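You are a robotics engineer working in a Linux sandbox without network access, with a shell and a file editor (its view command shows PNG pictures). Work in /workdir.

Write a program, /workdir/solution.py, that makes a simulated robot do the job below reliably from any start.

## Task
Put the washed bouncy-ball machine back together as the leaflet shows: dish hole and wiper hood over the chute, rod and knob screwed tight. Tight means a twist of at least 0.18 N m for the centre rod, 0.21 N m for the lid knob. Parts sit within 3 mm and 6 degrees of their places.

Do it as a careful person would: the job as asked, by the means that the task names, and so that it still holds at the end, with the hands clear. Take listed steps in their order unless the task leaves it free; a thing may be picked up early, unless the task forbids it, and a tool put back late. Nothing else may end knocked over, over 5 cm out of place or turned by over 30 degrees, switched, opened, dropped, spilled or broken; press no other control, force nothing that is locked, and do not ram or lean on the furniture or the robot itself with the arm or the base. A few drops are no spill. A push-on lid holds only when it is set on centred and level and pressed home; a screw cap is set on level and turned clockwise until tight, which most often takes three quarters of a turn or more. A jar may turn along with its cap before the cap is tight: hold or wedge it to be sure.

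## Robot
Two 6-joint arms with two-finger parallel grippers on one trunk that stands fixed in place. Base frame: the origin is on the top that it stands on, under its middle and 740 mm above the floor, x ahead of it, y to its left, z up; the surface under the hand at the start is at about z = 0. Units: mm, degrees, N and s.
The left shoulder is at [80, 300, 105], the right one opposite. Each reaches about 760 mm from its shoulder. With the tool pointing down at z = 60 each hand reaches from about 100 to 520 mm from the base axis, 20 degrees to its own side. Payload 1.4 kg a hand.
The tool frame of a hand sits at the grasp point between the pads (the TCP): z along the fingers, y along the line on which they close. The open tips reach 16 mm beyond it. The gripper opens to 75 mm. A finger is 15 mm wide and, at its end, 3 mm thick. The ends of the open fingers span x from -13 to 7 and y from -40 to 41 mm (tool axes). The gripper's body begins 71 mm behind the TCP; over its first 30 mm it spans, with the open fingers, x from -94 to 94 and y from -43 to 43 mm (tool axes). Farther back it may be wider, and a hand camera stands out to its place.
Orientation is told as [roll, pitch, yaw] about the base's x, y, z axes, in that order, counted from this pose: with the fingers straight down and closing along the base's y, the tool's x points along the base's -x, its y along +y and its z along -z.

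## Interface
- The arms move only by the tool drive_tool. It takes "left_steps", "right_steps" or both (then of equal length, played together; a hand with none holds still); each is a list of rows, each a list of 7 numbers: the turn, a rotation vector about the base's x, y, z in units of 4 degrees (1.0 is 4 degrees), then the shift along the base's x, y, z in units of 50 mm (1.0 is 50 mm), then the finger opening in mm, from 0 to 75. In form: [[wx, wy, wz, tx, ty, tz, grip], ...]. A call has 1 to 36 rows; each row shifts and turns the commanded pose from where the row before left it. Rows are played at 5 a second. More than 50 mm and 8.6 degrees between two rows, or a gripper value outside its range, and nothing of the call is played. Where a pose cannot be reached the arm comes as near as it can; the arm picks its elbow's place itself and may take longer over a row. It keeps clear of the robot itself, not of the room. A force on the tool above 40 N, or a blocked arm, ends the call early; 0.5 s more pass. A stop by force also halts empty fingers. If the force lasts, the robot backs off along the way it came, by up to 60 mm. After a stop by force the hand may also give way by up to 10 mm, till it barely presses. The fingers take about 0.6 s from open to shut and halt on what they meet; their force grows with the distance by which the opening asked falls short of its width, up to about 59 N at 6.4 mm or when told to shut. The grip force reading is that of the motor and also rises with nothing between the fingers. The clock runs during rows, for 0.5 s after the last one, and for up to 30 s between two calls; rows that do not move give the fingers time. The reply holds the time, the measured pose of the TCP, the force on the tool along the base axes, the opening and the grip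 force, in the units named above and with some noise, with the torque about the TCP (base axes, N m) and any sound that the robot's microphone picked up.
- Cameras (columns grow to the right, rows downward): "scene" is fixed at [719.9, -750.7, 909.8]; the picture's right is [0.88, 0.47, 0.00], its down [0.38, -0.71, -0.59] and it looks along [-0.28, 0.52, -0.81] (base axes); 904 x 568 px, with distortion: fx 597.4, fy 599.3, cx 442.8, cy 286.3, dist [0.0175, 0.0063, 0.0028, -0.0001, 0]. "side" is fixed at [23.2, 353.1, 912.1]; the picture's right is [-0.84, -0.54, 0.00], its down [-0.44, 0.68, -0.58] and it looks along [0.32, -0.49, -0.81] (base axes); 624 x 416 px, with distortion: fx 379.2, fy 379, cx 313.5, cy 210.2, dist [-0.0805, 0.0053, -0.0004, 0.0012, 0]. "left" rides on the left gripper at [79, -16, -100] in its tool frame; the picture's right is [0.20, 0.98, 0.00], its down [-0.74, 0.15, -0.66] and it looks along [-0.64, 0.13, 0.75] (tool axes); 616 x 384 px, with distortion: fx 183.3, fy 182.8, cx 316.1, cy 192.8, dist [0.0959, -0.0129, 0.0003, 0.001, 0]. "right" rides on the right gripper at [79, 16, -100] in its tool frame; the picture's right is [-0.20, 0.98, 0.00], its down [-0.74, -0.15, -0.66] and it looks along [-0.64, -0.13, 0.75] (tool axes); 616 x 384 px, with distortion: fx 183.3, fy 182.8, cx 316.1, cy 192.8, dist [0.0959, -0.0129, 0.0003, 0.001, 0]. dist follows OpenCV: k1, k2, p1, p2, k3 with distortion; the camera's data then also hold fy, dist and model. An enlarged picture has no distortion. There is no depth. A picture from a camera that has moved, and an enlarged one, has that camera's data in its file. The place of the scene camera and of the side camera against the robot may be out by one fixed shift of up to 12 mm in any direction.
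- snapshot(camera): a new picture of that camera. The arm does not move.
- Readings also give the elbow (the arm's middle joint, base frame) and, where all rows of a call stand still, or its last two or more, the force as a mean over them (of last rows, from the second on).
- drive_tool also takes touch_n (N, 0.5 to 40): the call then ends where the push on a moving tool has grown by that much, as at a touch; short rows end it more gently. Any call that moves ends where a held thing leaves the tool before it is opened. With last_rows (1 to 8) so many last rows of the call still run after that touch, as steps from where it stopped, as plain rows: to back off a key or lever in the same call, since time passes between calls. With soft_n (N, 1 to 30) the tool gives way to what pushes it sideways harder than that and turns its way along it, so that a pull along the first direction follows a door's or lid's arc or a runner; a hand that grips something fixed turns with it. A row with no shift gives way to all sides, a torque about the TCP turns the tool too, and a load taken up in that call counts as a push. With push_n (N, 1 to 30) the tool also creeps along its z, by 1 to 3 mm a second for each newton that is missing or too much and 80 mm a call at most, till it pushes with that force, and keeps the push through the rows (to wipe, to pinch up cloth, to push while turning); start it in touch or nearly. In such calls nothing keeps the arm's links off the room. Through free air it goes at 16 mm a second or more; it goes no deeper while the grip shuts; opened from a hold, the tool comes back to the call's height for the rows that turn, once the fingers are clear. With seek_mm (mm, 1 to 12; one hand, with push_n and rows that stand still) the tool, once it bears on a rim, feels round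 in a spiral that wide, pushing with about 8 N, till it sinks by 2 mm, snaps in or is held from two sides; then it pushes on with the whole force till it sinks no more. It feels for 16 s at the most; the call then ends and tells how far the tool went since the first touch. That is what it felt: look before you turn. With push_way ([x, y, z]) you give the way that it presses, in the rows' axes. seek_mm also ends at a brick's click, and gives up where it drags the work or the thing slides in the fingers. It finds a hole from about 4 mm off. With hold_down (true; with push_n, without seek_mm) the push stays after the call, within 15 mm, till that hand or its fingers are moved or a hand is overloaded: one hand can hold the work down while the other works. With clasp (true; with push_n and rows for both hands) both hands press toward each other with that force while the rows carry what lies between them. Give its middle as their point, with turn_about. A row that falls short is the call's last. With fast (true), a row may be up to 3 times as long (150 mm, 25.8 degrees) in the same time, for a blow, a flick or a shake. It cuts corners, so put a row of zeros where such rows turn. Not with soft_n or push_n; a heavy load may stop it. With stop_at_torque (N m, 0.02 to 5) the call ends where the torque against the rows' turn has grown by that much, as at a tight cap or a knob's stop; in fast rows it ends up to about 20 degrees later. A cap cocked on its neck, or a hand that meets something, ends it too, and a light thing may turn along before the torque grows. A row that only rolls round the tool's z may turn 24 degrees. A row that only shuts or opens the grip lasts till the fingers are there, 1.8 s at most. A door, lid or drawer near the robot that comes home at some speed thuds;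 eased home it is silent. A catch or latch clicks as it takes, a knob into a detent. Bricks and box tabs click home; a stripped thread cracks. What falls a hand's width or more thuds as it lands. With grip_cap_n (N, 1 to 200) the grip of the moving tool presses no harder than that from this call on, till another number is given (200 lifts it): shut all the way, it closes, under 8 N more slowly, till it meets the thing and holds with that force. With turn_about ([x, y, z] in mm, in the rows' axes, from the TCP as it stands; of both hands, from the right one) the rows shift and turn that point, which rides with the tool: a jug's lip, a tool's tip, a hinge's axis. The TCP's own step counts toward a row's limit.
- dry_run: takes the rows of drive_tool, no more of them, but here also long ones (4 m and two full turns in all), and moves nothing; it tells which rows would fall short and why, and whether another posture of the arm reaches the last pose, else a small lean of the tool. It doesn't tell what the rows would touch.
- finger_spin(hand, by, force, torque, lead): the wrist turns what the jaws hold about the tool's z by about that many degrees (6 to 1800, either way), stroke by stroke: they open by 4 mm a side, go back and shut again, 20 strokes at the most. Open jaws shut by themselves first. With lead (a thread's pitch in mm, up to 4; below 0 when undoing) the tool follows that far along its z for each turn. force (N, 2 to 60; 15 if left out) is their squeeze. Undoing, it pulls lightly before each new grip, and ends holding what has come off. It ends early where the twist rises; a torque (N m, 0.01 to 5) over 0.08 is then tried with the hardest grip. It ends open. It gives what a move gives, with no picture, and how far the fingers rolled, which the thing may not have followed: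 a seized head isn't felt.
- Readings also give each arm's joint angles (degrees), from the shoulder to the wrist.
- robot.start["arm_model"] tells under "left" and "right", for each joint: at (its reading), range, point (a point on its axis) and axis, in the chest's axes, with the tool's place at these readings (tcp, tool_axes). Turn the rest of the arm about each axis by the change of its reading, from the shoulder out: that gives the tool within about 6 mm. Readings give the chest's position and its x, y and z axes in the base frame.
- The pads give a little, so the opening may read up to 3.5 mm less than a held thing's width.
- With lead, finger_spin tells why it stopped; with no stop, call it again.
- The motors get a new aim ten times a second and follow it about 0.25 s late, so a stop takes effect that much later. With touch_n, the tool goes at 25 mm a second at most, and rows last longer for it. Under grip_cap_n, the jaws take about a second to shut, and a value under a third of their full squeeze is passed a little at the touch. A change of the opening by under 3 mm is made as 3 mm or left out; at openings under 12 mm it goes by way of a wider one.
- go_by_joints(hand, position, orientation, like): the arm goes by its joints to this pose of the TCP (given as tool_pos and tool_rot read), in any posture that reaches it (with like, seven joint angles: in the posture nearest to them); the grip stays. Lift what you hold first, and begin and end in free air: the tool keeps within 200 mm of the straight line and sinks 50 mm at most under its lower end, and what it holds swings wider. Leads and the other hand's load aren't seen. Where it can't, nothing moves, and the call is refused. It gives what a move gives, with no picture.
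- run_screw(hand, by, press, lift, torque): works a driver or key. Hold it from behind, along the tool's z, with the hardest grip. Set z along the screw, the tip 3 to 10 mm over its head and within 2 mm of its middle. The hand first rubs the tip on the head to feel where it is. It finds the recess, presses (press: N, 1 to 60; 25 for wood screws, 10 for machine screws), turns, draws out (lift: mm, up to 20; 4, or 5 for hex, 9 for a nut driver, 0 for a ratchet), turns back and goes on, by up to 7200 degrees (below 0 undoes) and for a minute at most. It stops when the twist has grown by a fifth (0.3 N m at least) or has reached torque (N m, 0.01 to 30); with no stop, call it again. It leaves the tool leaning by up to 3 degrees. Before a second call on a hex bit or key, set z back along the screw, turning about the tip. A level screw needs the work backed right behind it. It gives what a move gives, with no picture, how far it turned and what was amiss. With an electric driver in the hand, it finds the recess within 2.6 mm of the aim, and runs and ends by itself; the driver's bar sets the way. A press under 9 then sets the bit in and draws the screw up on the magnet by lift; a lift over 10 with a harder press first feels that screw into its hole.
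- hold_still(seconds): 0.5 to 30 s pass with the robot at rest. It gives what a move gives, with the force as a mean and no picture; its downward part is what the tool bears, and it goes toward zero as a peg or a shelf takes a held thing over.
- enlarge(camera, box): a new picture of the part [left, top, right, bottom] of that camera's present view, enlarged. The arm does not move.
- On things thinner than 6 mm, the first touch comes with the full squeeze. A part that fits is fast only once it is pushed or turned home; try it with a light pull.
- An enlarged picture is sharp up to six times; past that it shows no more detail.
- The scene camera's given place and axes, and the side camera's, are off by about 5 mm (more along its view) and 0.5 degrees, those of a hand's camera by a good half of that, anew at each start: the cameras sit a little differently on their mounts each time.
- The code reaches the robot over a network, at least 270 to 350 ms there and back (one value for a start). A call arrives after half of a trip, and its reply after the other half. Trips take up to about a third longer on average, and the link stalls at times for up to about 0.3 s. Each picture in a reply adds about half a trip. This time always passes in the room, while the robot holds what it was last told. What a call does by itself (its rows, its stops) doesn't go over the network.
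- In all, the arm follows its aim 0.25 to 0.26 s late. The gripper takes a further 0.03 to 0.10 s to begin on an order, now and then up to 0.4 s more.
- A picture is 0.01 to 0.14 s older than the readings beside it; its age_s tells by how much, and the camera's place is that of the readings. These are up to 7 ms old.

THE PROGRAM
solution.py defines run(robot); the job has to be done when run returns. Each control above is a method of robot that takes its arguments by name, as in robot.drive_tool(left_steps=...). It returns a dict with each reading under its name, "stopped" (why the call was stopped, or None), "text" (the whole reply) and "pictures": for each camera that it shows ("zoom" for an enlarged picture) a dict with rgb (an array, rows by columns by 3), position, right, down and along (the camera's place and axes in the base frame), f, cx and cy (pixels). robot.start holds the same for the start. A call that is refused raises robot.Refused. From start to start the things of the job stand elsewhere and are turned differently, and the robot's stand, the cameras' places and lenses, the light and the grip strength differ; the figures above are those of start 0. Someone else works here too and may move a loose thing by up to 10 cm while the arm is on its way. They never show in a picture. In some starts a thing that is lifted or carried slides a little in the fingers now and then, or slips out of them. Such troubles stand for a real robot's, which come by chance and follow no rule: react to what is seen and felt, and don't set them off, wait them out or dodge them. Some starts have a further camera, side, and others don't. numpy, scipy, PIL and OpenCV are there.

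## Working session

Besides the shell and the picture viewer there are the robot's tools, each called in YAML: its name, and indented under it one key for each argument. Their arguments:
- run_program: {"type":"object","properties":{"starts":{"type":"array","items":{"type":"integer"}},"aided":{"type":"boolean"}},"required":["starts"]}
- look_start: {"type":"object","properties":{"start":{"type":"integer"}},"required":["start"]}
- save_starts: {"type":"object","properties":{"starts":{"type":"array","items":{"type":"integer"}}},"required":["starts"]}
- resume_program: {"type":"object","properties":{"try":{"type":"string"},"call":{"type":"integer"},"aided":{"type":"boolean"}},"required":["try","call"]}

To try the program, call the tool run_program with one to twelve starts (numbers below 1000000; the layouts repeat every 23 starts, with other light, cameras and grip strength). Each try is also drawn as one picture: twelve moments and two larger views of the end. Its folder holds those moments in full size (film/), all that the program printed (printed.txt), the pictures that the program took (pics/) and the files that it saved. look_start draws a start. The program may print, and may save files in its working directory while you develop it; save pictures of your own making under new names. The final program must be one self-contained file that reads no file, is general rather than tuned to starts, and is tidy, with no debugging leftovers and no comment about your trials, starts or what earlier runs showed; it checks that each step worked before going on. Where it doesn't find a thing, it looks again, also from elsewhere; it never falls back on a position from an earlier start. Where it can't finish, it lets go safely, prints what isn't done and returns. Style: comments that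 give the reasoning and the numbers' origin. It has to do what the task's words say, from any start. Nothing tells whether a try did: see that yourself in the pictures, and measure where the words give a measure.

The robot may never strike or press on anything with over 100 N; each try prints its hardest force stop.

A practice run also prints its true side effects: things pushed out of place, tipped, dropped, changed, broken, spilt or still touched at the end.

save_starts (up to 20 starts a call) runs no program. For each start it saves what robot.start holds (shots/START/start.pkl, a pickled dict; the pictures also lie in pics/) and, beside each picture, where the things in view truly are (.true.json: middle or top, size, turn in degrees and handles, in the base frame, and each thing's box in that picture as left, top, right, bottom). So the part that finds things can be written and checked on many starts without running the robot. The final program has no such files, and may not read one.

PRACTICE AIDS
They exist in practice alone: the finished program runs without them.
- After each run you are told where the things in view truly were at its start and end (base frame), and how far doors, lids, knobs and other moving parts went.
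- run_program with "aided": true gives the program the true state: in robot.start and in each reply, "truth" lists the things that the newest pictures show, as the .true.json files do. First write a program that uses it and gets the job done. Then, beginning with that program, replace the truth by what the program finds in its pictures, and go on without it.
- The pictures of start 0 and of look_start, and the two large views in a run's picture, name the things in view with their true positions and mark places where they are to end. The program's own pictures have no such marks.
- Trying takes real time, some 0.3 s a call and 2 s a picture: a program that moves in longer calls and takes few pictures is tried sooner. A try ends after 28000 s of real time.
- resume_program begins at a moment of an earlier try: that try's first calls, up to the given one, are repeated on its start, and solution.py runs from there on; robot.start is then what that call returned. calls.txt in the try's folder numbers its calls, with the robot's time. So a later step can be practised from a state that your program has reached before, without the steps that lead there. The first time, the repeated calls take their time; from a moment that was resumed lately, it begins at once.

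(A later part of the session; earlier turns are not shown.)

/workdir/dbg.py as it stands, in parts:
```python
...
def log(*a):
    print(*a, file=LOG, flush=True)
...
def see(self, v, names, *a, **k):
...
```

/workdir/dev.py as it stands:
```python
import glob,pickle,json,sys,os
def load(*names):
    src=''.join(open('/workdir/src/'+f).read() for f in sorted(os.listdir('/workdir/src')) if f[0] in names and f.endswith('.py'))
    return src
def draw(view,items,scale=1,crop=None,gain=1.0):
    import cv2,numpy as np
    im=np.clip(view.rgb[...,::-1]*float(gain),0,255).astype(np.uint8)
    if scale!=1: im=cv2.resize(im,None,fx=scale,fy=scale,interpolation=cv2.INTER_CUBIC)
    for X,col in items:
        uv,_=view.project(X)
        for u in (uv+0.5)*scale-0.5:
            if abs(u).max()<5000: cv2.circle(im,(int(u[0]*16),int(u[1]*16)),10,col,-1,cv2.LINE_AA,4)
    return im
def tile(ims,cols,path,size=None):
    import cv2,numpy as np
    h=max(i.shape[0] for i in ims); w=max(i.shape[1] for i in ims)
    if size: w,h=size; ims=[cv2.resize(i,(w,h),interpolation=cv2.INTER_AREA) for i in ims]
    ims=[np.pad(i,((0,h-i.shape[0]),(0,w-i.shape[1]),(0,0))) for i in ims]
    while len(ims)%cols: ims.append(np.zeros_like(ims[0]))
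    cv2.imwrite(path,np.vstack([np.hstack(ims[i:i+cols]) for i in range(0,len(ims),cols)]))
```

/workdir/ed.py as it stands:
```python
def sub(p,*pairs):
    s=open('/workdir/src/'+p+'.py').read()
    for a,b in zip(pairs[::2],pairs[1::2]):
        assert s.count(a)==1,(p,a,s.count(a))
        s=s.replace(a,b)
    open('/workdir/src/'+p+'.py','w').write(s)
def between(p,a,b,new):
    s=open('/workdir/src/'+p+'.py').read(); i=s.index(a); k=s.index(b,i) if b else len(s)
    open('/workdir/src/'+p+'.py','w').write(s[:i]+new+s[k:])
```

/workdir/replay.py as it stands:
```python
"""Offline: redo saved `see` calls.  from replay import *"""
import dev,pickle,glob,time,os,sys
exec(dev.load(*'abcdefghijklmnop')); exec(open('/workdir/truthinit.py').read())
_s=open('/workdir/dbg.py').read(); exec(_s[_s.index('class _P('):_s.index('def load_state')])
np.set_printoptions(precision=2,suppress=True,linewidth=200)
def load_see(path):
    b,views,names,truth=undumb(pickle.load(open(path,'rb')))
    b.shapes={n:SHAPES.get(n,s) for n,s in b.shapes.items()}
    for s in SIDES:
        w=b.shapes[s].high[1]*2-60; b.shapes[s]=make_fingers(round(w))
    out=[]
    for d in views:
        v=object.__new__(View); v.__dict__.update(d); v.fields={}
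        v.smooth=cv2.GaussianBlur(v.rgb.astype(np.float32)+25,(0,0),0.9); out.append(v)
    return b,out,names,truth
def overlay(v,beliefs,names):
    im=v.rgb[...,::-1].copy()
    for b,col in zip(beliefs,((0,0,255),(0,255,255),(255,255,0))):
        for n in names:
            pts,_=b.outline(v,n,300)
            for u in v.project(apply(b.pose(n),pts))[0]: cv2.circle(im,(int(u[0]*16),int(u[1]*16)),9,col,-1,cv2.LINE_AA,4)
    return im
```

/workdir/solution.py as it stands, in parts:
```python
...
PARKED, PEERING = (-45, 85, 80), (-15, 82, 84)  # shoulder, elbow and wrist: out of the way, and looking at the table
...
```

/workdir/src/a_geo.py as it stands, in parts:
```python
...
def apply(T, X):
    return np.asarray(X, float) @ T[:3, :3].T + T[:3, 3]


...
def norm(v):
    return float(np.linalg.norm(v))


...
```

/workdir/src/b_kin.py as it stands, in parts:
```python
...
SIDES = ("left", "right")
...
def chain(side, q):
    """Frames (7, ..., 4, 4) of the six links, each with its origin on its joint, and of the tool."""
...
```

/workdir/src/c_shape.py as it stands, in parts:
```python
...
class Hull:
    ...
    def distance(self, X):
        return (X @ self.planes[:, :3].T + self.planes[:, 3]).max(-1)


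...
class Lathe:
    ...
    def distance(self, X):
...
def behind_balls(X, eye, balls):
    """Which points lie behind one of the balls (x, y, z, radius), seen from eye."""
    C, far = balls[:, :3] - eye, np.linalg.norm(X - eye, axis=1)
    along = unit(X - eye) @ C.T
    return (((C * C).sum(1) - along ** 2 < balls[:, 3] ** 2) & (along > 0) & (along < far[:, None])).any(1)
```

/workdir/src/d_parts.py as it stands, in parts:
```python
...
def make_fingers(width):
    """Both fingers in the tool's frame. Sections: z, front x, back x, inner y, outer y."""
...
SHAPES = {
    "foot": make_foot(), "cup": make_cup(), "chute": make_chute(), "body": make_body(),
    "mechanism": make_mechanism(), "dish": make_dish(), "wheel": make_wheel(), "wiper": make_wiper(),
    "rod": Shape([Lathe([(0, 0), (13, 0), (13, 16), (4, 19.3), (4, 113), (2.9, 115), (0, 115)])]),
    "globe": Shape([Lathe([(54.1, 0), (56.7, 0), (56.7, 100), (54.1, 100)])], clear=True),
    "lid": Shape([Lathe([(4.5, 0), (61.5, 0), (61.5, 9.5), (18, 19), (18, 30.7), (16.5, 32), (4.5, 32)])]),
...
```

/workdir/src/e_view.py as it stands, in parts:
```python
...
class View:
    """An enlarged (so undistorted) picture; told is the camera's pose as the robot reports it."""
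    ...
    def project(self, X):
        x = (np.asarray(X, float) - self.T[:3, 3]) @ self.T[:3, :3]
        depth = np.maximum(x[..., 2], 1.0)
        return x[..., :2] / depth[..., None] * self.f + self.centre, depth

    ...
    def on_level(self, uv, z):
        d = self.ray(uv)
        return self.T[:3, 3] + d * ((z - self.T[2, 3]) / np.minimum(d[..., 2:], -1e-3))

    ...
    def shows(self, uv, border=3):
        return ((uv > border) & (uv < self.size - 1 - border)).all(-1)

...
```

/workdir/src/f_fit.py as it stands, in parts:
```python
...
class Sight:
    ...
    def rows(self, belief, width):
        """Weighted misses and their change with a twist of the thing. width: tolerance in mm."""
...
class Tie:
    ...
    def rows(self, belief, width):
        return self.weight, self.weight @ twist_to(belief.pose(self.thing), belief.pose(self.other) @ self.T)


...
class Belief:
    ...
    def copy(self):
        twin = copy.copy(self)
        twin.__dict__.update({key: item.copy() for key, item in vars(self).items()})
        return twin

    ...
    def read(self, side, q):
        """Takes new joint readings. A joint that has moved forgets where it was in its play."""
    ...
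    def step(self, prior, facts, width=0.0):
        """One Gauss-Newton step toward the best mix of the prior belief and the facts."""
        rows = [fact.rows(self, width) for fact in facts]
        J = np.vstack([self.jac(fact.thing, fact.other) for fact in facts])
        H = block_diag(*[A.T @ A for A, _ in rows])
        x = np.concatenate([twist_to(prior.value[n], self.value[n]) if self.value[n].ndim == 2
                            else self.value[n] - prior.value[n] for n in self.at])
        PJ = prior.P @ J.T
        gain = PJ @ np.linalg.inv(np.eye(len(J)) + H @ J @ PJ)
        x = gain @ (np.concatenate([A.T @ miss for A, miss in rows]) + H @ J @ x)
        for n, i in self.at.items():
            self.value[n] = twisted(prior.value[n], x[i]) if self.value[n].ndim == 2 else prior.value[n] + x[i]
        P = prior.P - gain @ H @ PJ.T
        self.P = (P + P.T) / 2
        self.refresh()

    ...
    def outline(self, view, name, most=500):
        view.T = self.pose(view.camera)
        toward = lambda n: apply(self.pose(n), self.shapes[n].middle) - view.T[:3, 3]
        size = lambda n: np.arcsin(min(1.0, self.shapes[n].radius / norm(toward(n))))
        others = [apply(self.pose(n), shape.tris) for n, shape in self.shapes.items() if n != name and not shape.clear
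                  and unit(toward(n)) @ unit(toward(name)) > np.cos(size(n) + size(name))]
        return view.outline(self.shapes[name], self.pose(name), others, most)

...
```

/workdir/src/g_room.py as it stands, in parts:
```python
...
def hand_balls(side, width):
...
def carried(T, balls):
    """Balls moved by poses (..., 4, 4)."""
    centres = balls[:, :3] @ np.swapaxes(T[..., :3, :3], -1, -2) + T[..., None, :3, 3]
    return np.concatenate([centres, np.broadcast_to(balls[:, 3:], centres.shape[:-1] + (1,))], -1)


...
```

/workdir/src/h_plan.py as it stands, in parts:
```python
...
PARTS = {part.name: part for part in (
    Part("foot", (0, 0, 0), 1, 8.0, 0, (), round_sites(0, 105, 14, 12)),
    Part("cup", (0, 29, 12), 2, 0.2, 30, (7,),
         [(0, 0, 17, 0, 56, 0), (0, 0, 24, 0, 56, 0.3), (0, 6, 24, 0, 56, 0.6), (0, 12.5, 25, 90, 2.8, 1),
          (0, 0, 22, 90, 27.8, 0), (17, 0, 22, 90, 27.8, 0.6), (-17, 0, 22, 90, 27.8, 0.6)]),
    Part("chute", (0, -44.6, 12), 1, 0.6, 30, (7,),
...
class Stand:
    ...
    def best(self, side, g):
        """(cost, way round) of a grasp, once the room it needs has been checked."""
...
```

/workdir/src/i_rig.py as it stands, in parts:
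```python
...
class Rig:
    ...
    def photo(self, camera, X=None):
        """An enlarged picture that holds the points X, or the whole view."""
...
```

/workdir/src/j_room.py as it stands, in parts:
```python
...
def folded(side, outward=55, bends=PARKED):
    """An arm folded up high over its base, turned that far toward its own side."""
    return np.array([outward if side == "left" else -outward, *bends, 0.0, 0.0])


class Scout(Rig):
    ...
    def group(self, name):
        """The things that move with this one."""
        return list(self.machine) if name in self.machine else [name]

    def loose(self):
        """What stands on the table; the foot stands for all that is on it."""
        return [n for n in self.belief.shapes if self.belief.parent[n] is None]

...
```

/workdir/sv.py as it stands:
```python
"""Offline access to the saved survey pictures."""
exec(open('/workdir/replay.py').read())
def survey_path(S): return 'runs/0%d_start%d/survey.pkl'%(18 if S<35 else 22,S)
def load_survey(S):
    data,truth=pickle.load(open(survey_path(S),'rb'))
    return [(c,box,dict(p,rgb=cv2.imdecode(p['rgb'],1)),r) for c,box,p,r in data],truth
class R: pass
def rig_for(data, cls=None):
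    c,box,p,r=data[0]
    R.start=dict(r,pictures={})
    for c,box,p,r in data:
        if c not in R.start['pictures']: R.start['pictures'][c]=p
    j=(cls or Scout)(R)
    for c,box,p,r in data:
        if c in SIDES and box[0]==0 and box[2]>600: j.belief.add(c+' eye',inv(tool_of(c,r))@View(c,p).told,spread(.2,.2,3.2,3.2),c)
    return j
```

```bash
cd /workdir; cat > /tmp/col.py <<'E'
exec(open('sv.py').read())
L={**pickle.load(open('/tmp/lab_a.pkl','rb')),**pickle.load(open('/tmp/lab_b.pkl','rb'))}
rng=np.random.default_rng(0); rows=[]; tabs=[]
names=list(SHAPES)
for S in range(23,46):
    data,truth=load_survey(S)
    for (s,i),d in L.items():
        if s!=S or len(d['good'])<5: continue
        c,b,p,r=data[i]; v=View(c+' eye',p); v.T=d['T']; v.arms=d['arms']
        h,w=v.rgb.shape[:2]; lab=np.full((h,w),-1,np.int32)
        uv=np.stack(np.meshgrid(np.arange(w),np.arange(h)),-1).astype(float)
        X=v.on_level(uv,0); P=np.array([d['poses'][n][:3,3] for n in names if n in d['poses']]+[[60,300,0],[60,-300,0]])
        H=Hull([(x,y,z) for x,y,_ in P for z in (-9,9)]); lab[H.distance(X)<-5]=99
        for n in sorted(d['poses'],key=lambda n:-norm(d['poses'][n][:3,3]-v.T[:3,3])):
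            sh=SHAPES.get(n) or make_fingers(75)
            u,dep=v.project(apply(d['poses'][n],sh.tris)); m=np.zeros((h,w),np.uint8)
            for t,z in zip(u,dep):
                if z.min()>20: cv2.fillConvexPoly(m,np.round(t*8).astype(np.int32),1,8,3)
            lab[cv2.dilate(m,np.ones((5,5),np.uint8))>0]=-1
            if n in SHAPES and (n in d['good'] or n=='jar'): lab[cv2.erode(m,np.ones((3,3),np.uint8))>0]=names.index(n)
        idx=np.flatnonzero(lab.ravel()>=0); idx=idx[~behind_balls(X.reshape(-1,3)[idx],v.T[:3,3],v.arms+[0,0,0,8])]
        rgb=cv2.GaussianBlur(v.rgb.astype(np.float32),(0,0),.7).reshape(-1,3)[idx]; l=lab.ravel()[idx]
        t=np.median(rgb[l==99],0); tabs.append((S,c,t))
        for k in np.unique(l):
            a=rgb[l==k]; a=a[rng.permutation(len(a))[:600 if k==99 else 100]]
            rows.append(np.c_[np.full(len(a),k),a,np.tile(t,(len(a),1)),np.full(len(a),len(tabs))])
pickle.dump((np.vstack(rows),tabs,names),open('/tmp/cols.pkl','wb'))
T=np.array([t for *_,t in tabs]); f=np.c_[np.log(T[:,0]/T[:,1]),np.log(T[:,2]/T[:,1]),T[:,1]]
print(len(T),np.percentile(f,[0,5,50,95,100],axis=0))
E
python3 - < /tmp/col.py
cat > /tmp/t.py <<'E'
import pickle,numpy as np,cv2
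np.set_printoptions(precision=2,suppress=True,linewidth=200)
R,tabs,names=pickle.load(open('/tmp/cols.pkl','rb'))
l=np.log((R[:,1:4]+12)/(R[:,4:7]+12)); f=np.c_[l[:,0]-l[:,1],l[:,2]-l[:,1],l.mean(1)]
ims=[]
for k in np.unique(R[:,0]).astype(int):
    a=f[R[:,0]==k]; n='table' if k==99 else names[k]
    print('%-10s'%n,*[np.percentile(a[:,i],[3,15,50,85,97]) for i in range(3)])
    H=np.histogram2d(a[:,1],a[:,0],bins=200,range=[[-1.5,1.3],[-1,1.8]])[0]; H=np.log1p(H); 
    H2=np.histogram2d(a[:,2],a[:,0],bins=200,range=[[-1.8,1.0],[-1,1.8]])[0]; H2=np.log1p(H2)
    im=np.hstack([H/H.max(),H2/H2.max()])[::-1]; im=cv2.applyColorMap((im*255).astype(np.uint8),cv2.COLORMAP_HOT); cv2.putText(im,n,(5,15),0,.5,(255,255,255),1)
    cv2.line(im,(71,0),(71,200),(255,99,0),1); cv2.line(im,(0,93),(200,93),(255,99,0),1);cv2.line(im,(271,0),(271,200),(255,99,0),1); cv2.line(im,(200,71),(400,71),(255,99,0),1); ims.append(im)
import dev; dev.tile(ims,4,'view/a.png')
E
python3 - < /tmp/t.py
```

```text
136 [[ -0.26  -0.3  115.12]
 [ -0.17  -0.25 125.88]
 [ -0.1   -0.21 147.99]
 [ -0.05  -0.17 179.25]
 [  0.08  -0.1  223.02]]
foot       [0.01 0.08 0.12 0.13 0.15] [-0.01  0.05  0.11  0.13  0.14] [-1.5  -1.11 -0.87 -0.71 -0.37]
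cup        [-1.04 -0.89 -0.61 -0.4  -0.25] [-0.77 -0.63 -0.44 -0.31 -0.2 ] [-1.86 -1.57 -1.01 -0.71 -0.47]
chute      [-0.04 -0.02  0.09  0.13  0.14] [-0.02 -0.    0.04  0.11  0.17] [-0.93 -0.63 -0.39 -0.07  0.51]
body       [0.15 0.6  1.05 1.37 1.65] [-0.41 -0.08 -0.03  0.01  0.11] [-1.6  -1.3  -0.96 -0.65 -0.35]
mechanism  [-0.04 -0.02  0.07  0.12  0.15] [-0.03 -0.    0.03  0.08  0.13] [-0.84 -0.6  -0.36 -0.1   0.41]
dish       [0.09 0.13 0.16 0.17 0.19] [-0.07 -0.04  0.    0.03  0.04] [-0.45 -0.23  0.07  0.27  0.36]
wheel      [-0.65 -0.54 -0.43 -0.21 -0.  ] [0.08 0.47 0.66 0.71 0.79] [-1.22 -0.89 -0.42 -0.29 -0.18]
wiper      [0.44 0.59 0.69 0.76 0.88] [-1.12 -1.   -0.76 -0.47 -0.27] [-1.32 -0.71 -0.34 -0.22 -0.11]
rod        [-0.03 -0.01  0.06  0.13  0.16] [-0.03 -0.02  0.02  0.09  0.15] [-0.58 -0.48 -0.33 -0.02  0.4 ]
globe      [-0.08 -0.07 -0.05  0.    0.11] [-0.01  0.02  0.06  0.09  0.12] [-0.37 -0.29 -0.21 -0.13 -0.05]
lid        [0.57 0.85 1.3  1.48 1.55] [-0.07 -0.04  0.01  0.09  0.11] [-1.23 -0.84 -0.72 -0.4  -0.06]
knob       [0.15 0.21 0.32 0.38 0.4 ] [-1.05 -0.96 -0.83 -0.57 -0.37] [-0.92 -0.84 -0.71 -0.53 -0.28]
leaflet    [0.11 0.14 0.15 0.19 0.58] [-0.04  0.02  0.05  0.07  0.09] [-0.77 -0.34  0.13  0.24  0.3 ]
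jar        [-0.13  0.08  0.25  0.41  0.56] [-2.54 -1.8  -0.37  0.02  0.32] [-1.03 -0.81 -0.56 -0.27 -0.07]
table      [-0.01 -0.01  0.    0.01  0.02] [-0.02 -0.01  0.    0.01  0.02] [-0.25 -0.09 -0.    0.05  0.08]
```

View /workdir/view/a.png

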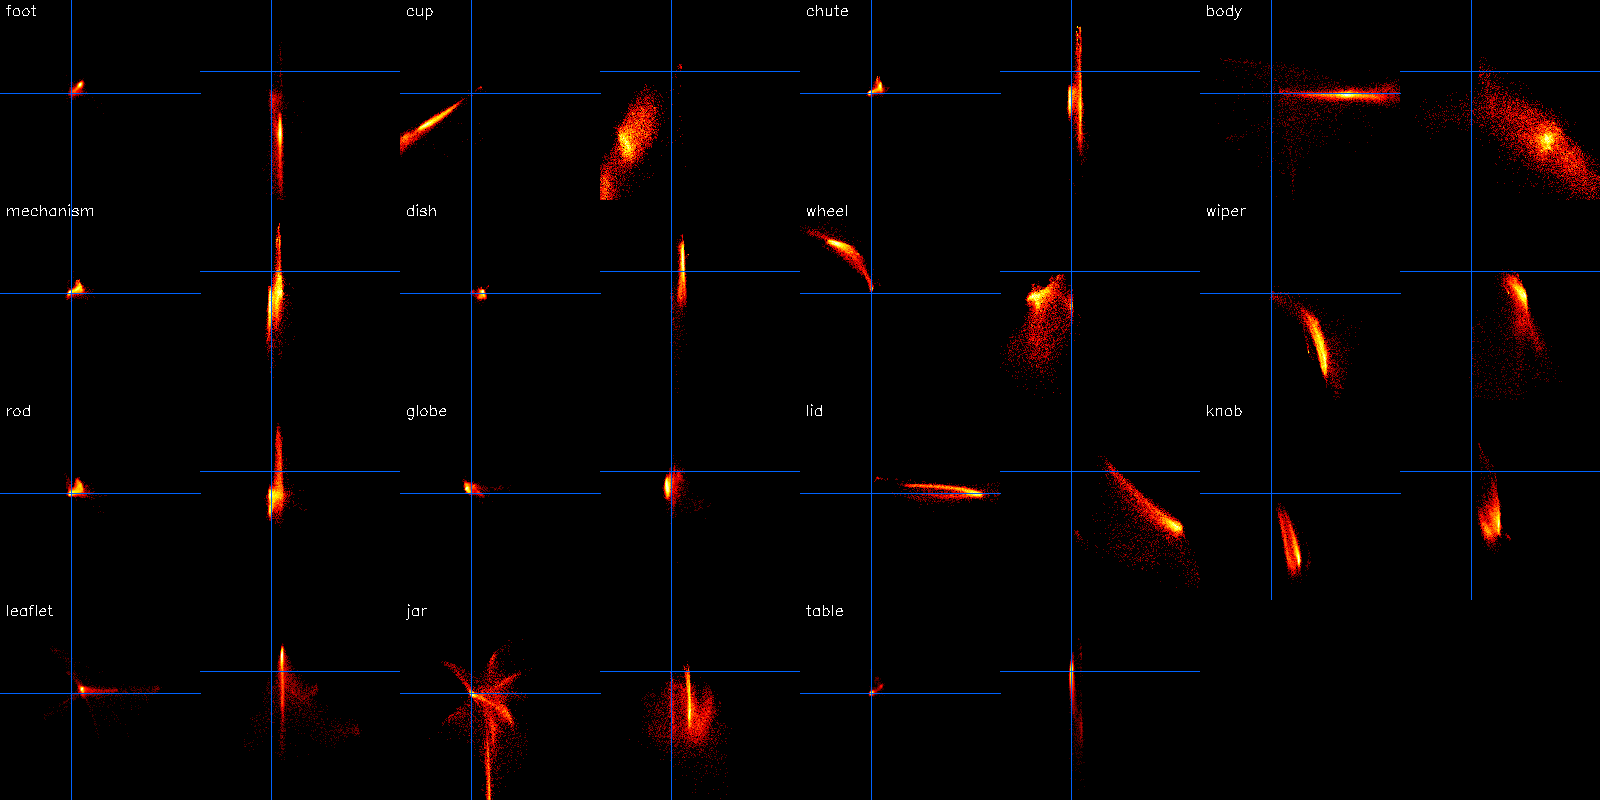

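```bash
cd /workdir; cat > /tmp/t.py <<'E'
import pickle,numpy as np,cv2
np.set_printoptions(precision=2,suppress=True,linewidth=250)
R,tabs,names=pickle.load(open('/tmp/cols.pkl','rb'))
for S in range(23,46,2):
    print(S,*['%s(%.2f %.2f %d)'%(c[:2],np.log(t[0]/t[1]),np.log(t[2]/t[1]),t[1]) for s,c,t in tabs if s==S])
E
python3 - < /tmp/t.py; python3 - <<'E'
import json,glob,numpy as np
rows={}
for S in range(23):
    tr={t['name']:t for f in glob.glob(f'/workdir/shots/{S}/pics/*.true.json') for t in json.load(open(f))['things']}
    for n,t in tr.items(): rows.setdefault(n,[]).append((*t['centre'][:2],t['yaw']))
for n,r in rows.items():
    r=np.array(r); print('%-28s'%n,len(r),r.min(0),r.max(0))
E
```

```text
23 sc(-0.14 -0.22 131) si(-0.04 -0.22 145) ri(-0.10 -0.23 141) ri(-0.10 -0.22 144) ri(-0.10 -0.22 147) le(-0.10 -0.21 142) le(-0.10 -0.22 143)
25 sc(-0.08 -0.23 156) si(-0.10 -0.19 184) ri(-0.08 -0.19 196) ri(-0.08 -0.20 184) le(-0.14 -0.20 148)
27 sc(-0.07 -0.22 174) si(-0.12 -0.21 128) ri(-0.09 -0.23 128) ri(-0.08 -0.24 115) ri(-0.09 -0.23 131) le(-0.06 -0.24 126)
29 sc(-0.08 -0.19 165) si(-0.05 -0.20 160) ri(-0.06 -0.21 159) ri(-0.07 -0.23 148) le(-0.13 -0.17 148) le(-0.14 -0.17 144)
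31 sc(-0.12 -0.25 148) si(-0.09 -0.25 178) ri(-0.12 -0.27 140) ri(-0.12 -0.27 145) ri(-0.12 -0.27 153) le(-0.10 -0.24 141) le(-0.11 -0.25 145)
33 sc(-0.12 -0.19 131) si(-0.15 -0.19 142) ri(-0.19 -0.17 156) ri(-0.20 -0.18 149) le(-0.12 -0.22 143)
35 sc(-0.08 -0.22 147) si(-0.08 -0.22 153) ri(-0.10 -0.21 150) ri(-0.10 -0.22 143) le(-0.03 -0.25 144)
37 sc(-0.10 -0.17 152) si(-0.19 -0.12 169) ri(-0.16 -0.14 156) ri(-0.16 -0.14 171) le(-0.13 -0.18 147) le(-0.12 -0.18 158)
39 sc(-0.10 -0.21 156) si(-0.14 -0.20 160) ri(-0.11 -0.21 165) ri(-0.12 -0.22 150) le(-0.11 -0.22 152) le(-0.12 -0.23 135)
41 sc(-0.05 -0.24 144) si(-0.12 -0.22 143) ri(-0.09 -0.22 124) ri(-0.09 -0.22 126) ri(-0.09 -0.22 122) le(-0.10 -0.22 159)
43 sc(-0.10 -0.20 140) si(-0.14 -0.18 155) ri(-0.20 -0.16 154) ri(-0.21 -0.17 135) le(-0.07 -0.24 143) le(-0.08 -0.24 149)
45 sc(-0.10 -0.18 120) si(-0.12 -0.20 134) ri(-0.16 -0.16 119) ri(-0.17 -0.16 120) le(-0.14 -0.19 139) le(-0.14 -0.19 125)
machine foot                 23 [ 183. -220. -179.] [380. 350. 180.]
coin cup                     23 [ 128. -179.  -99.] [582. 579. 174.]
ball chute                   23 [  96. -315. -170.] [555. 509. 178.]
machine body                 23 [ 306.  -58. -174.] [616. 515. 179.]
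coin mechanism               23 [  96. -179. -154.] [557. 317. 168.]
hopper dish                  23 [  90.   56. -179.] [481. 562. 180.]
pocket wheel                 23 [  57. -413. -154.] [501. 140. 180.]
wiper plate                  23 [ 162. -612. -158.] [619. 195. 159.]
clear globe                  23 [ 183. -643. -177.] [733. -63. 168.]
machine lid                  23 [  83. -572. -176.] [ 516. -105.  157.]
centre rod                   23 [ 339. -534. -116.] [643.  70. -29.]
lid knob                     23 [ 268. -467. -178.] [579. 225. 169.]
sealed jar of bouncy balls   22 [346. 180. -90.] [670. 580. -45.]
ball machine leaflet         22 [ 596. -570.  -94.] [809.  -7. -45.]
red tape gun                 4 [229. 654.  10.] [229. 654.  10.]
red toy fish                 2 [ 270. -665.  -65.] [ 320. -615.  -65.]
```

```bash
cd /workdir; cat > /tmp/t.py <<'E'
exec(open('sv.py').read())
L={**pickle.load(open('/tmp/lab_a.pkl','rb')),**pickle.load(open('/tmp/lab_b.pkl','rb'))}
ims=[]
for S in (23,25,27,31,37,38,43,44):
    data,truth=load_survey(S); best=None
    for i,(c,b,p,r) in enumerate(data):
        if (S,i) in L: d=L[S,i]; continue
        v=View(c+' eye',p); v.T=d['T']; u,dep=v.project(apply(d['poses']['jar'],SHAPES['jar'].corners))
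        if c not in SIDES and v.shows(u).all() and (best is None or np.ptp(u[:,1])>best[0]): best=(np.ptp(u[:,1]),v,u,d)
    if best is None: continue
    _,v,u,d=best; pts,_=v.outline(SHAPES['jar'],d['poses']['jar'],most=60)
    im=dev.draw(v,[(apply(d['poses']['jar'],pts),(0,0,255))]); m=u.mean(0); h=np.ptp(u,axis=0).max()*.6
    ims.append(cv2.warpAffine(im,np.array([[200/h,0,200-m[0]*200/h],[0,200/h,200-m[1]*200/h]]),(400,400),flags=cv2.INTER_CUBIC))
dev.tile(ims,4,'view/a.png')
for b in (PEERING,PARKED):
    f=chain('left',folded('left',0,b)); h=carried(f[6],hand_balls('left',75)); print(f[6][:3,3],f[6][:3,2],(h[:,2]-h[:,3]).min())
E
python3 - < /tmp/t.py
```

```text
[291.77 300.   279.46] [ 0.48  0.   -0.87] 262.5037656945289
[269.21 300.   396.59] [ 0.84  0.   -0.54] 365.828535147744
```

View /workdir/view/a.png

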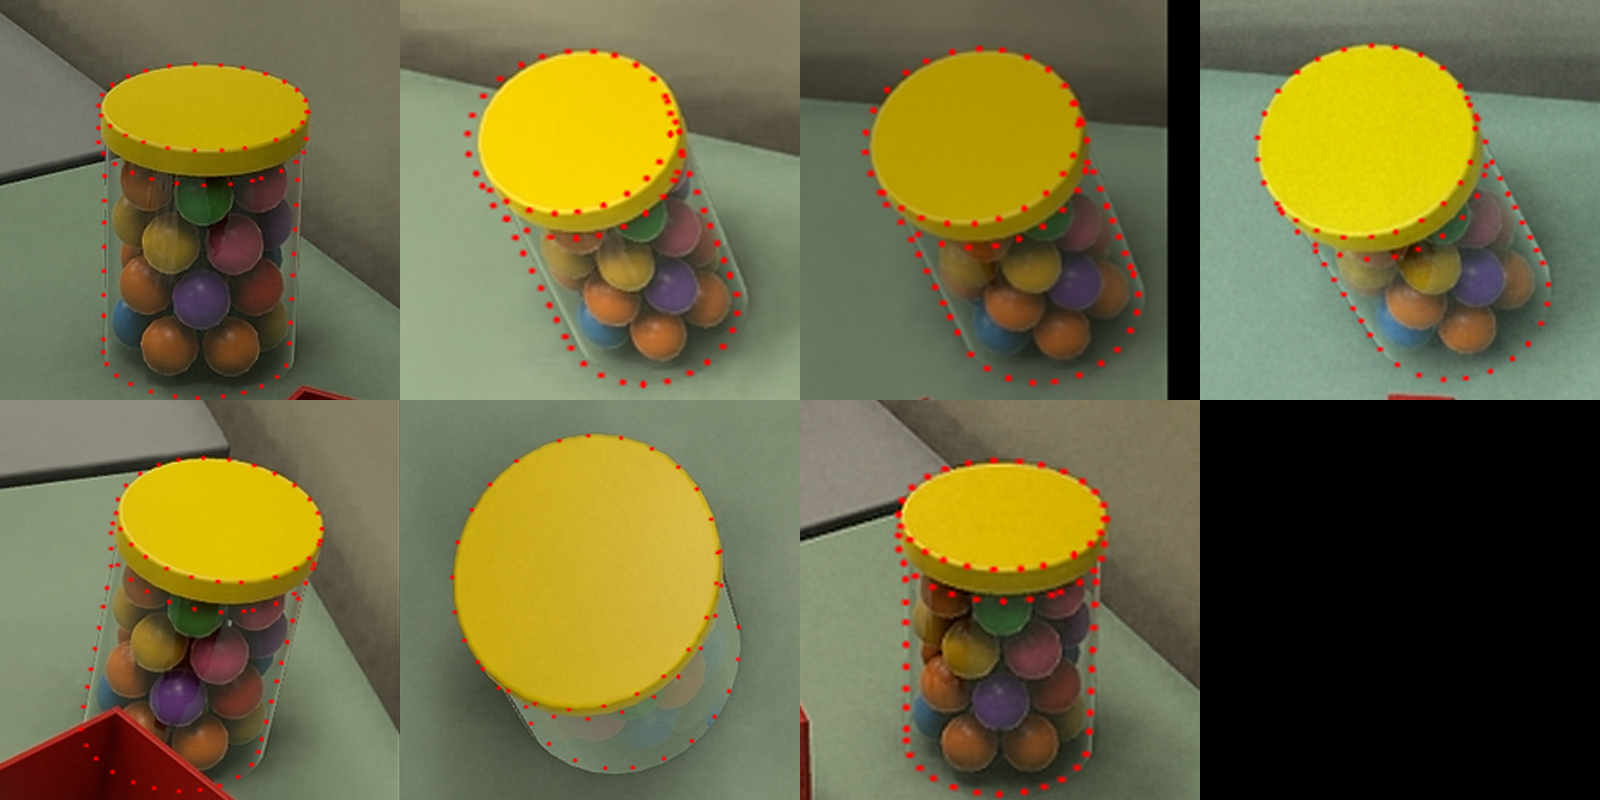

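```bash
cd /workdir; python3 - <<'E'
import re,glob,os
for f in sorted(glob.glob('runs/022_start*/log.txt')):
    s=open(f).read(); t=[float(x) for x in re.findall(r' see #\d+ \w+ ([\d.]+)s',s)]; n=re.findall(r'#(\d+) t(\d+)',s)[-1]
    d=os.path.dirname(f); o=sorted(glob.glob(d+'/o/*'),key=os.path.getmtime)
    print(f[5:16],len(t),'sees cpu',round(sum(t)),'calls,t',n,'real',round(os.path.getmtime(f)-os.path.getmtime(o[0])) if o else 0, 'begin',round(os.path.getmtime(o[0]))%100000 if o else 0)
E
grep -v '^  #' runs/022_start44/log.txt | sed -n 20,60p | cut -c1-200; du -sh runs; df -h /workdir | tail -1
```

```text
022_start35 200 sees cpu 64 calls,t ('414', '418') real 948 begin 92789
022_start36 84 sees cpu 23 calls,t ('318', '601') real 483 begin 92723
022_start37 31 sees cpu 20 calls,t ('149', '244') real 175 begin 92759
022_start38 116 sees cpu 43 calls,t ('433', '837') real 761 begin 92756
022_start39 140 sees cpu 56 calls,t ('329', '494') real 611 begin 92779
022_start40 122 sees cpu 46 calls,t ('270', '305') real 556 begin 92725
022_start41 407 sees cpu 174 calls,t ('1229', '2603') real 3123 begin 92726
022_start42 77 sees cpu 28 calls,t ('277', '555') real 420 begin 92765
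022_start43 179 sees cpu 66 calls,t ('280', '529') real 852 begin 92731
022_start44 399 sees cpu 158 calls,t ('1249', '2582') real 3048 begin 92758
022_start45 111 sees cpu 46 calls,t ('127', '182') real 424 begin 92788
>> approach #99 right  
 see #102 right 0.4s jar 0.45/98 
 see #104 right 0.0s cup 0.93/376 err[-0.9  1.7  0.4] yaw-0.3 tilt0.3/0.0 
 see #114 right 0.2s cup 0.98/472 err[-0.8  0.9 -0.1] yaw0.2 tilt0.0/0.0 
>> plan #114 cup
   leg right lean -10 low 24 w 56 to seat
>> pick #114 cup
>> approach #114 right  cup
 see #117 right 0.2s cup 0.94/288 err[-0.5  1.2 -0.1] yaw0.0 tilt0.0/0.0 
 see #118 right 0.5s wipe 0.47/451; glob 0.37/183; rod!! 0.30/127; leaf 0.48/260 
 see #119 right 0.2s rod!! 0.15/255 err[-0.7 -0.4 -0.6] yaw0.0 tilt0.1/0.0 
>> FIND(truth) rod
   moved by [0.7  0.37 0.05] {'name': 'centre rod', 'centre': [454.0, -309.0, 58.0], 'size': [26.0, 26.0, 115.0], 'yaw': -116.0, 'tilt': 0, 'foot_top_z': [0.0, 115.0], 'n': 123}
!! TROUBLE in approach: Moved('a part')
>> plan #123 cup
   leg right lean -10 low 24 w 56 to seat
>> pick #123 cup
>> approach #123 right  cup
 see #124 right 0.0s cup 0.93/288 err[-0.5  1.2 -0.1] yaw0.0 tilt0.0/0.0 
 see #125 right 0.5s wipe 0.46/451; glob 0.39/186; rod!! 0.39/131; leaf 0.50/260 
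 see #126 right 0.2s rod!! 0.16/255 err[ 0.   0.  -0.5] yaw-0.0 tilt0.0/0.0 
>> FIND(truth) rod
   moved by [0. 0. 0.] {'name': 'centre rod', 'centre': [454.0, -309.0, 58.0], 'size': [26.0, 26.0, 115.0], 'yaw': -116.0, 'tilt': 0, 'foot_top_z': [0.0, 115.0], 'n': 130}
!! TROUBLE in approach: Moved('a part')
>> plan #130 cup
   leg right lean -10 low 24 w 56 to seat
>> pick #130 cup
>> approach #130 right  cup
 see #131 right 0.0s cup 0.94/288 err[-0.4  1.3 -0.1] yaw0.0 tilt0.0/0.0 
 see #132 right 0.7s wipe 0.46/451; glob 0.35/185; rod!! 0.37/131; leaf 0.49/261 
 see #133 right 0.3s rod!! 0.19/255 err[ 0.   0.  -0.5] yaw-0.0 tilt0.0/0.0 
>> FIND(truth) rod
   moved by [0. 0. 0.] {'name': 'centre rod', 'centre': [454.0, -309.0, 58.0], 'size': [26.0, 26.0, 115.0], 'yaw': -116.0, 'tilt': 0, 'foot_top_z': [0.0, 115.0], 'n': 137}
!! TROUBLE in approach: Moved('a part')
>> plan #137 cup
   leg right lean -10 low 24 w 56 to seat
>> pick #137 cup
>> approach #137 right  cup
 see #138 right 0.0s cup 0.94/288 err[-0.4  1.3 -0.1] yaw0.0 tilt0.0/0.0 
 see #139 right 0.7s wipe 0.48/451; glob!! 0.29/182; rod!! 0.39/133 
 see #140 right 0.2s glob!! 0.22/241 err[-2.3 -0.   0.2] yaw0.2 tilt0.2/0.0 
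6.8G	runs
/dev/vda        252G  8.7G   73G  11% /
```

```bash
cd /workdir; python3 - <<'E'
exec(open('/workdir/ed.py').read())
sub('f_fit','''        rows = [fact.rows(self, width) for fact in facts]
''','''        if not facts:
            return
        rows = [fact.rows(self, width) for fact in facts]
''')
sub('jj_find','''self.see(whole, [n for name in self.loose() if name not in names for n in self.group(name)])''','''self.see(whole, [n for name in self.by_size(whole) if name not in names for n in self.group(name)])''',
'''    def spot(self''','''    def by_size(self, view):
        return sorted(self.loose(), key=lambda name: -len(self.belief.lines(view, [name])[0]) * (name in PARTS))

    def spot(self''')
E
S='[36]' V=1 python3 - < findtest.py
```

```text
Traceback (most recent call last):
  File "<stdin>", line 18, in <module>
  File "<string>", line 1578, in spot
  File "<string>", line 1510, in likely_places
  File "<string>", line 1503, in colour_maps
  File "<string>", line 1502, in <lambda>
cv2.error: OpenCV(4.12.0) :-1: error: (-5:Bad argument) in function 'inRange'
> Overload resolution failed:
>  - lowerb is not a numpy array, neither a scalar
>  - Expected Ptr<cv::UMat> for argument 'lowerb'
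```

```bash
cd /workdir; python3 - <<'E'
exec(open('/workdir/ed.py').read())
sub('jj_find','''cv2.inRange(tints, *np.transpose(ranges).tolist()) > 0''','''cv2.inRange(tints, *zip(*np.array(ranges, float).tolist())) > 0''')
E
S='[36]' V=1 python3 - < findtest.py
```

```text
   36 scene wheel seed err 14 [1.46] {'wheel': 0.91} err 8/0 low [0.91 0.82 0.82 0.82]
   36 scene jar seed err 999 [1.48] {'jar': 0.74} err 999/0 BAD [0.74]
   36 scene leaflet seed err 21 [1.04 0.85 0.84] {'leaflet': 0.28} err 12/162 BAD [0.28]
   36 scene leaflet seed err 223 [1.04 0.85 0.84] {'leaflet': 0.29} err 244/69 BAD [0.29]
   36 scene leaflet seed err 217 [1.04 0.85 0.84] {'leaflet': 0.31} err 284/179 BAD [0.31]
   36 scene body seed err 14 [1.85 0.96 0.63] {'body': 0.89, 'lid': 0.18} err 12/0 low [0.18]
   36 scene foot seed err 11 [1.64 0.88 0.75] {'foot': 0.79} err 11/1 low [0.79 0.58 0.45 0.26]
   36 scene dish seed err 705 [0.94 0.89 0.75] {'dish': 0.14} err 718/7 BAD [0.14 0.06 0.07 0.13]
   36 scene dish seed err 1105 [0.94 0.89 0.75] {'dish': 0.08} err 1104/125 BAD [0.07 0.07 0.07 0.08]
   36 scene dish seed err 699 [0.94 0.89 0.75] {'dish': 0.03} err 709/125 BAD [0.03 0.03 0.03 0.02]
   36 scene wiper seed err 11 [1.9] {'wiper': 0.86} err 10/0 low [0.86 0.14 0.43 0.4 ]
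   36 scene cup seed err 14 [1.71] {'cup': 0.92} err 10/0 low [0.92 0.25 0.19]
   36 scene knob seed err 10 [1.92] {'knob': 0.62} err 10/0 low [0.62]
   36 scene mechanism seed err 190 [2.   1.95 1.39] {'mechanism': 0.22, 'chute': 0.83, 'rod': 0.13} err 12/1 low [0.13]
   36 scene mechanism seed err 12 [2.   1.95 1.39] {'mechanism': 0.69, 'rod': 0.2} err 12/1 low [0.2]
   36 scene rod seed err 144 [1.17 1.04 0.9 ] {'rod': 0.16} err 151/0 BAD [0.16]
   36 scene rod seed err 513 [1.17 1.04 0.9 ] {'rod': 0.06} err 513/0 BAD [0.06]
   36 scene rod seed err 15 [1.17 1.04 0.9 ] {'rod': 0.83} err 11/0 low [0.83]
   36 left leaflet seed err 37 [1.09 1.09 0.94] {'leaflet': 0.26} err 88/63 BAD [0.26]
   36 left leaflet seed err 134 [1.09 1.09 0.94] {'leaflet': 0.49} err 162/91 BAD [0.49]
   36 left leaflet seed err 222 [1.09 1.09 0.94] {'leaflet': 0.44} err 177/91 BAD [0.44]
   36 left lid seed err 5 [1.75 0.44] {'lid': 0.28} err 4/0 low [0.28]
   36 left lid seed err 461 [1.75 0.44] {'lid': 0.2} err 441/0 BAD [0.2]
   36 left dish seed err 778 [0.74 0.66 0.6 ] {'dish': 0.16} err 752/35 BAD [0.16 0.16 0.15 0.12]
   36 left dish seed err 1358 [0.74 0.66 0.6 ] {'dish': 0.14} err 1318/22 BAD [0.14 0.14 0.13 0.14]
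   36 left dish seed err 737 [0.74 0.66 0.6 ] {'dish': 0.03} err 703/69 BAD [0.02 0.02 0.02 0.03]
   36 left globe seed err 11 [1.18 0.64 0.34] {'globe': 0.57} err 5/0 low [0.57]
   36 right leaflet seed err 157 [1.07 1.04 0.96] {'leaflet': 0.57} err 168/92 BAD [0.57]
   36 right lid seed err 398 [0.46] {'lid': 0.17} err 390/0 BAD [0.17]
   36 right dish seed err 44 [0.88 0.76 0.76] {'dish': 0.58} err 11/84 BAD [0.24 0.58 0.25 0.25]
   36 left lid seed err 439 [0.33] {'lid': 0.17} err 427/0 BAD [0.17]
36  s0:4 l2:3 r2:1 l1:1 r1:1 r0:1 l0:1 ['lid'] pics 38 cpu 31 {'jar': '999/0', 'leaflet': '164/92', 'dish': '8/90'}
```

```bash
cd /workdir; cat > /tmp/t.py <<'E'
exec(open('sv.py').read())
r=Offline(36); j=Finder(r); ims=[]
for c,k in (('scene',0),('left',2),('right',2)):
    r.at(j,c,k); v=j.photo(c); im=v.rgb[...,::-1].copy(); ims.append(im)
    for n in ('leaflet','dish'):
        a,b=j.colour_maps(v,[n]); m=np.dstack([(a==0)*150,(b>0)*120,(a>0)*255]).astype(np.uint8); ims.append(m)
ims+=[cv2.imread('/tmp/f/36_%s.jpg'%n) for n in ('left2_lid','right2_dish','left2_globe')]
dev.tile(ims,3,'view/a.png',(616,385))
E
python3 - < /tmp/t.py
```

```text
(no output)
```

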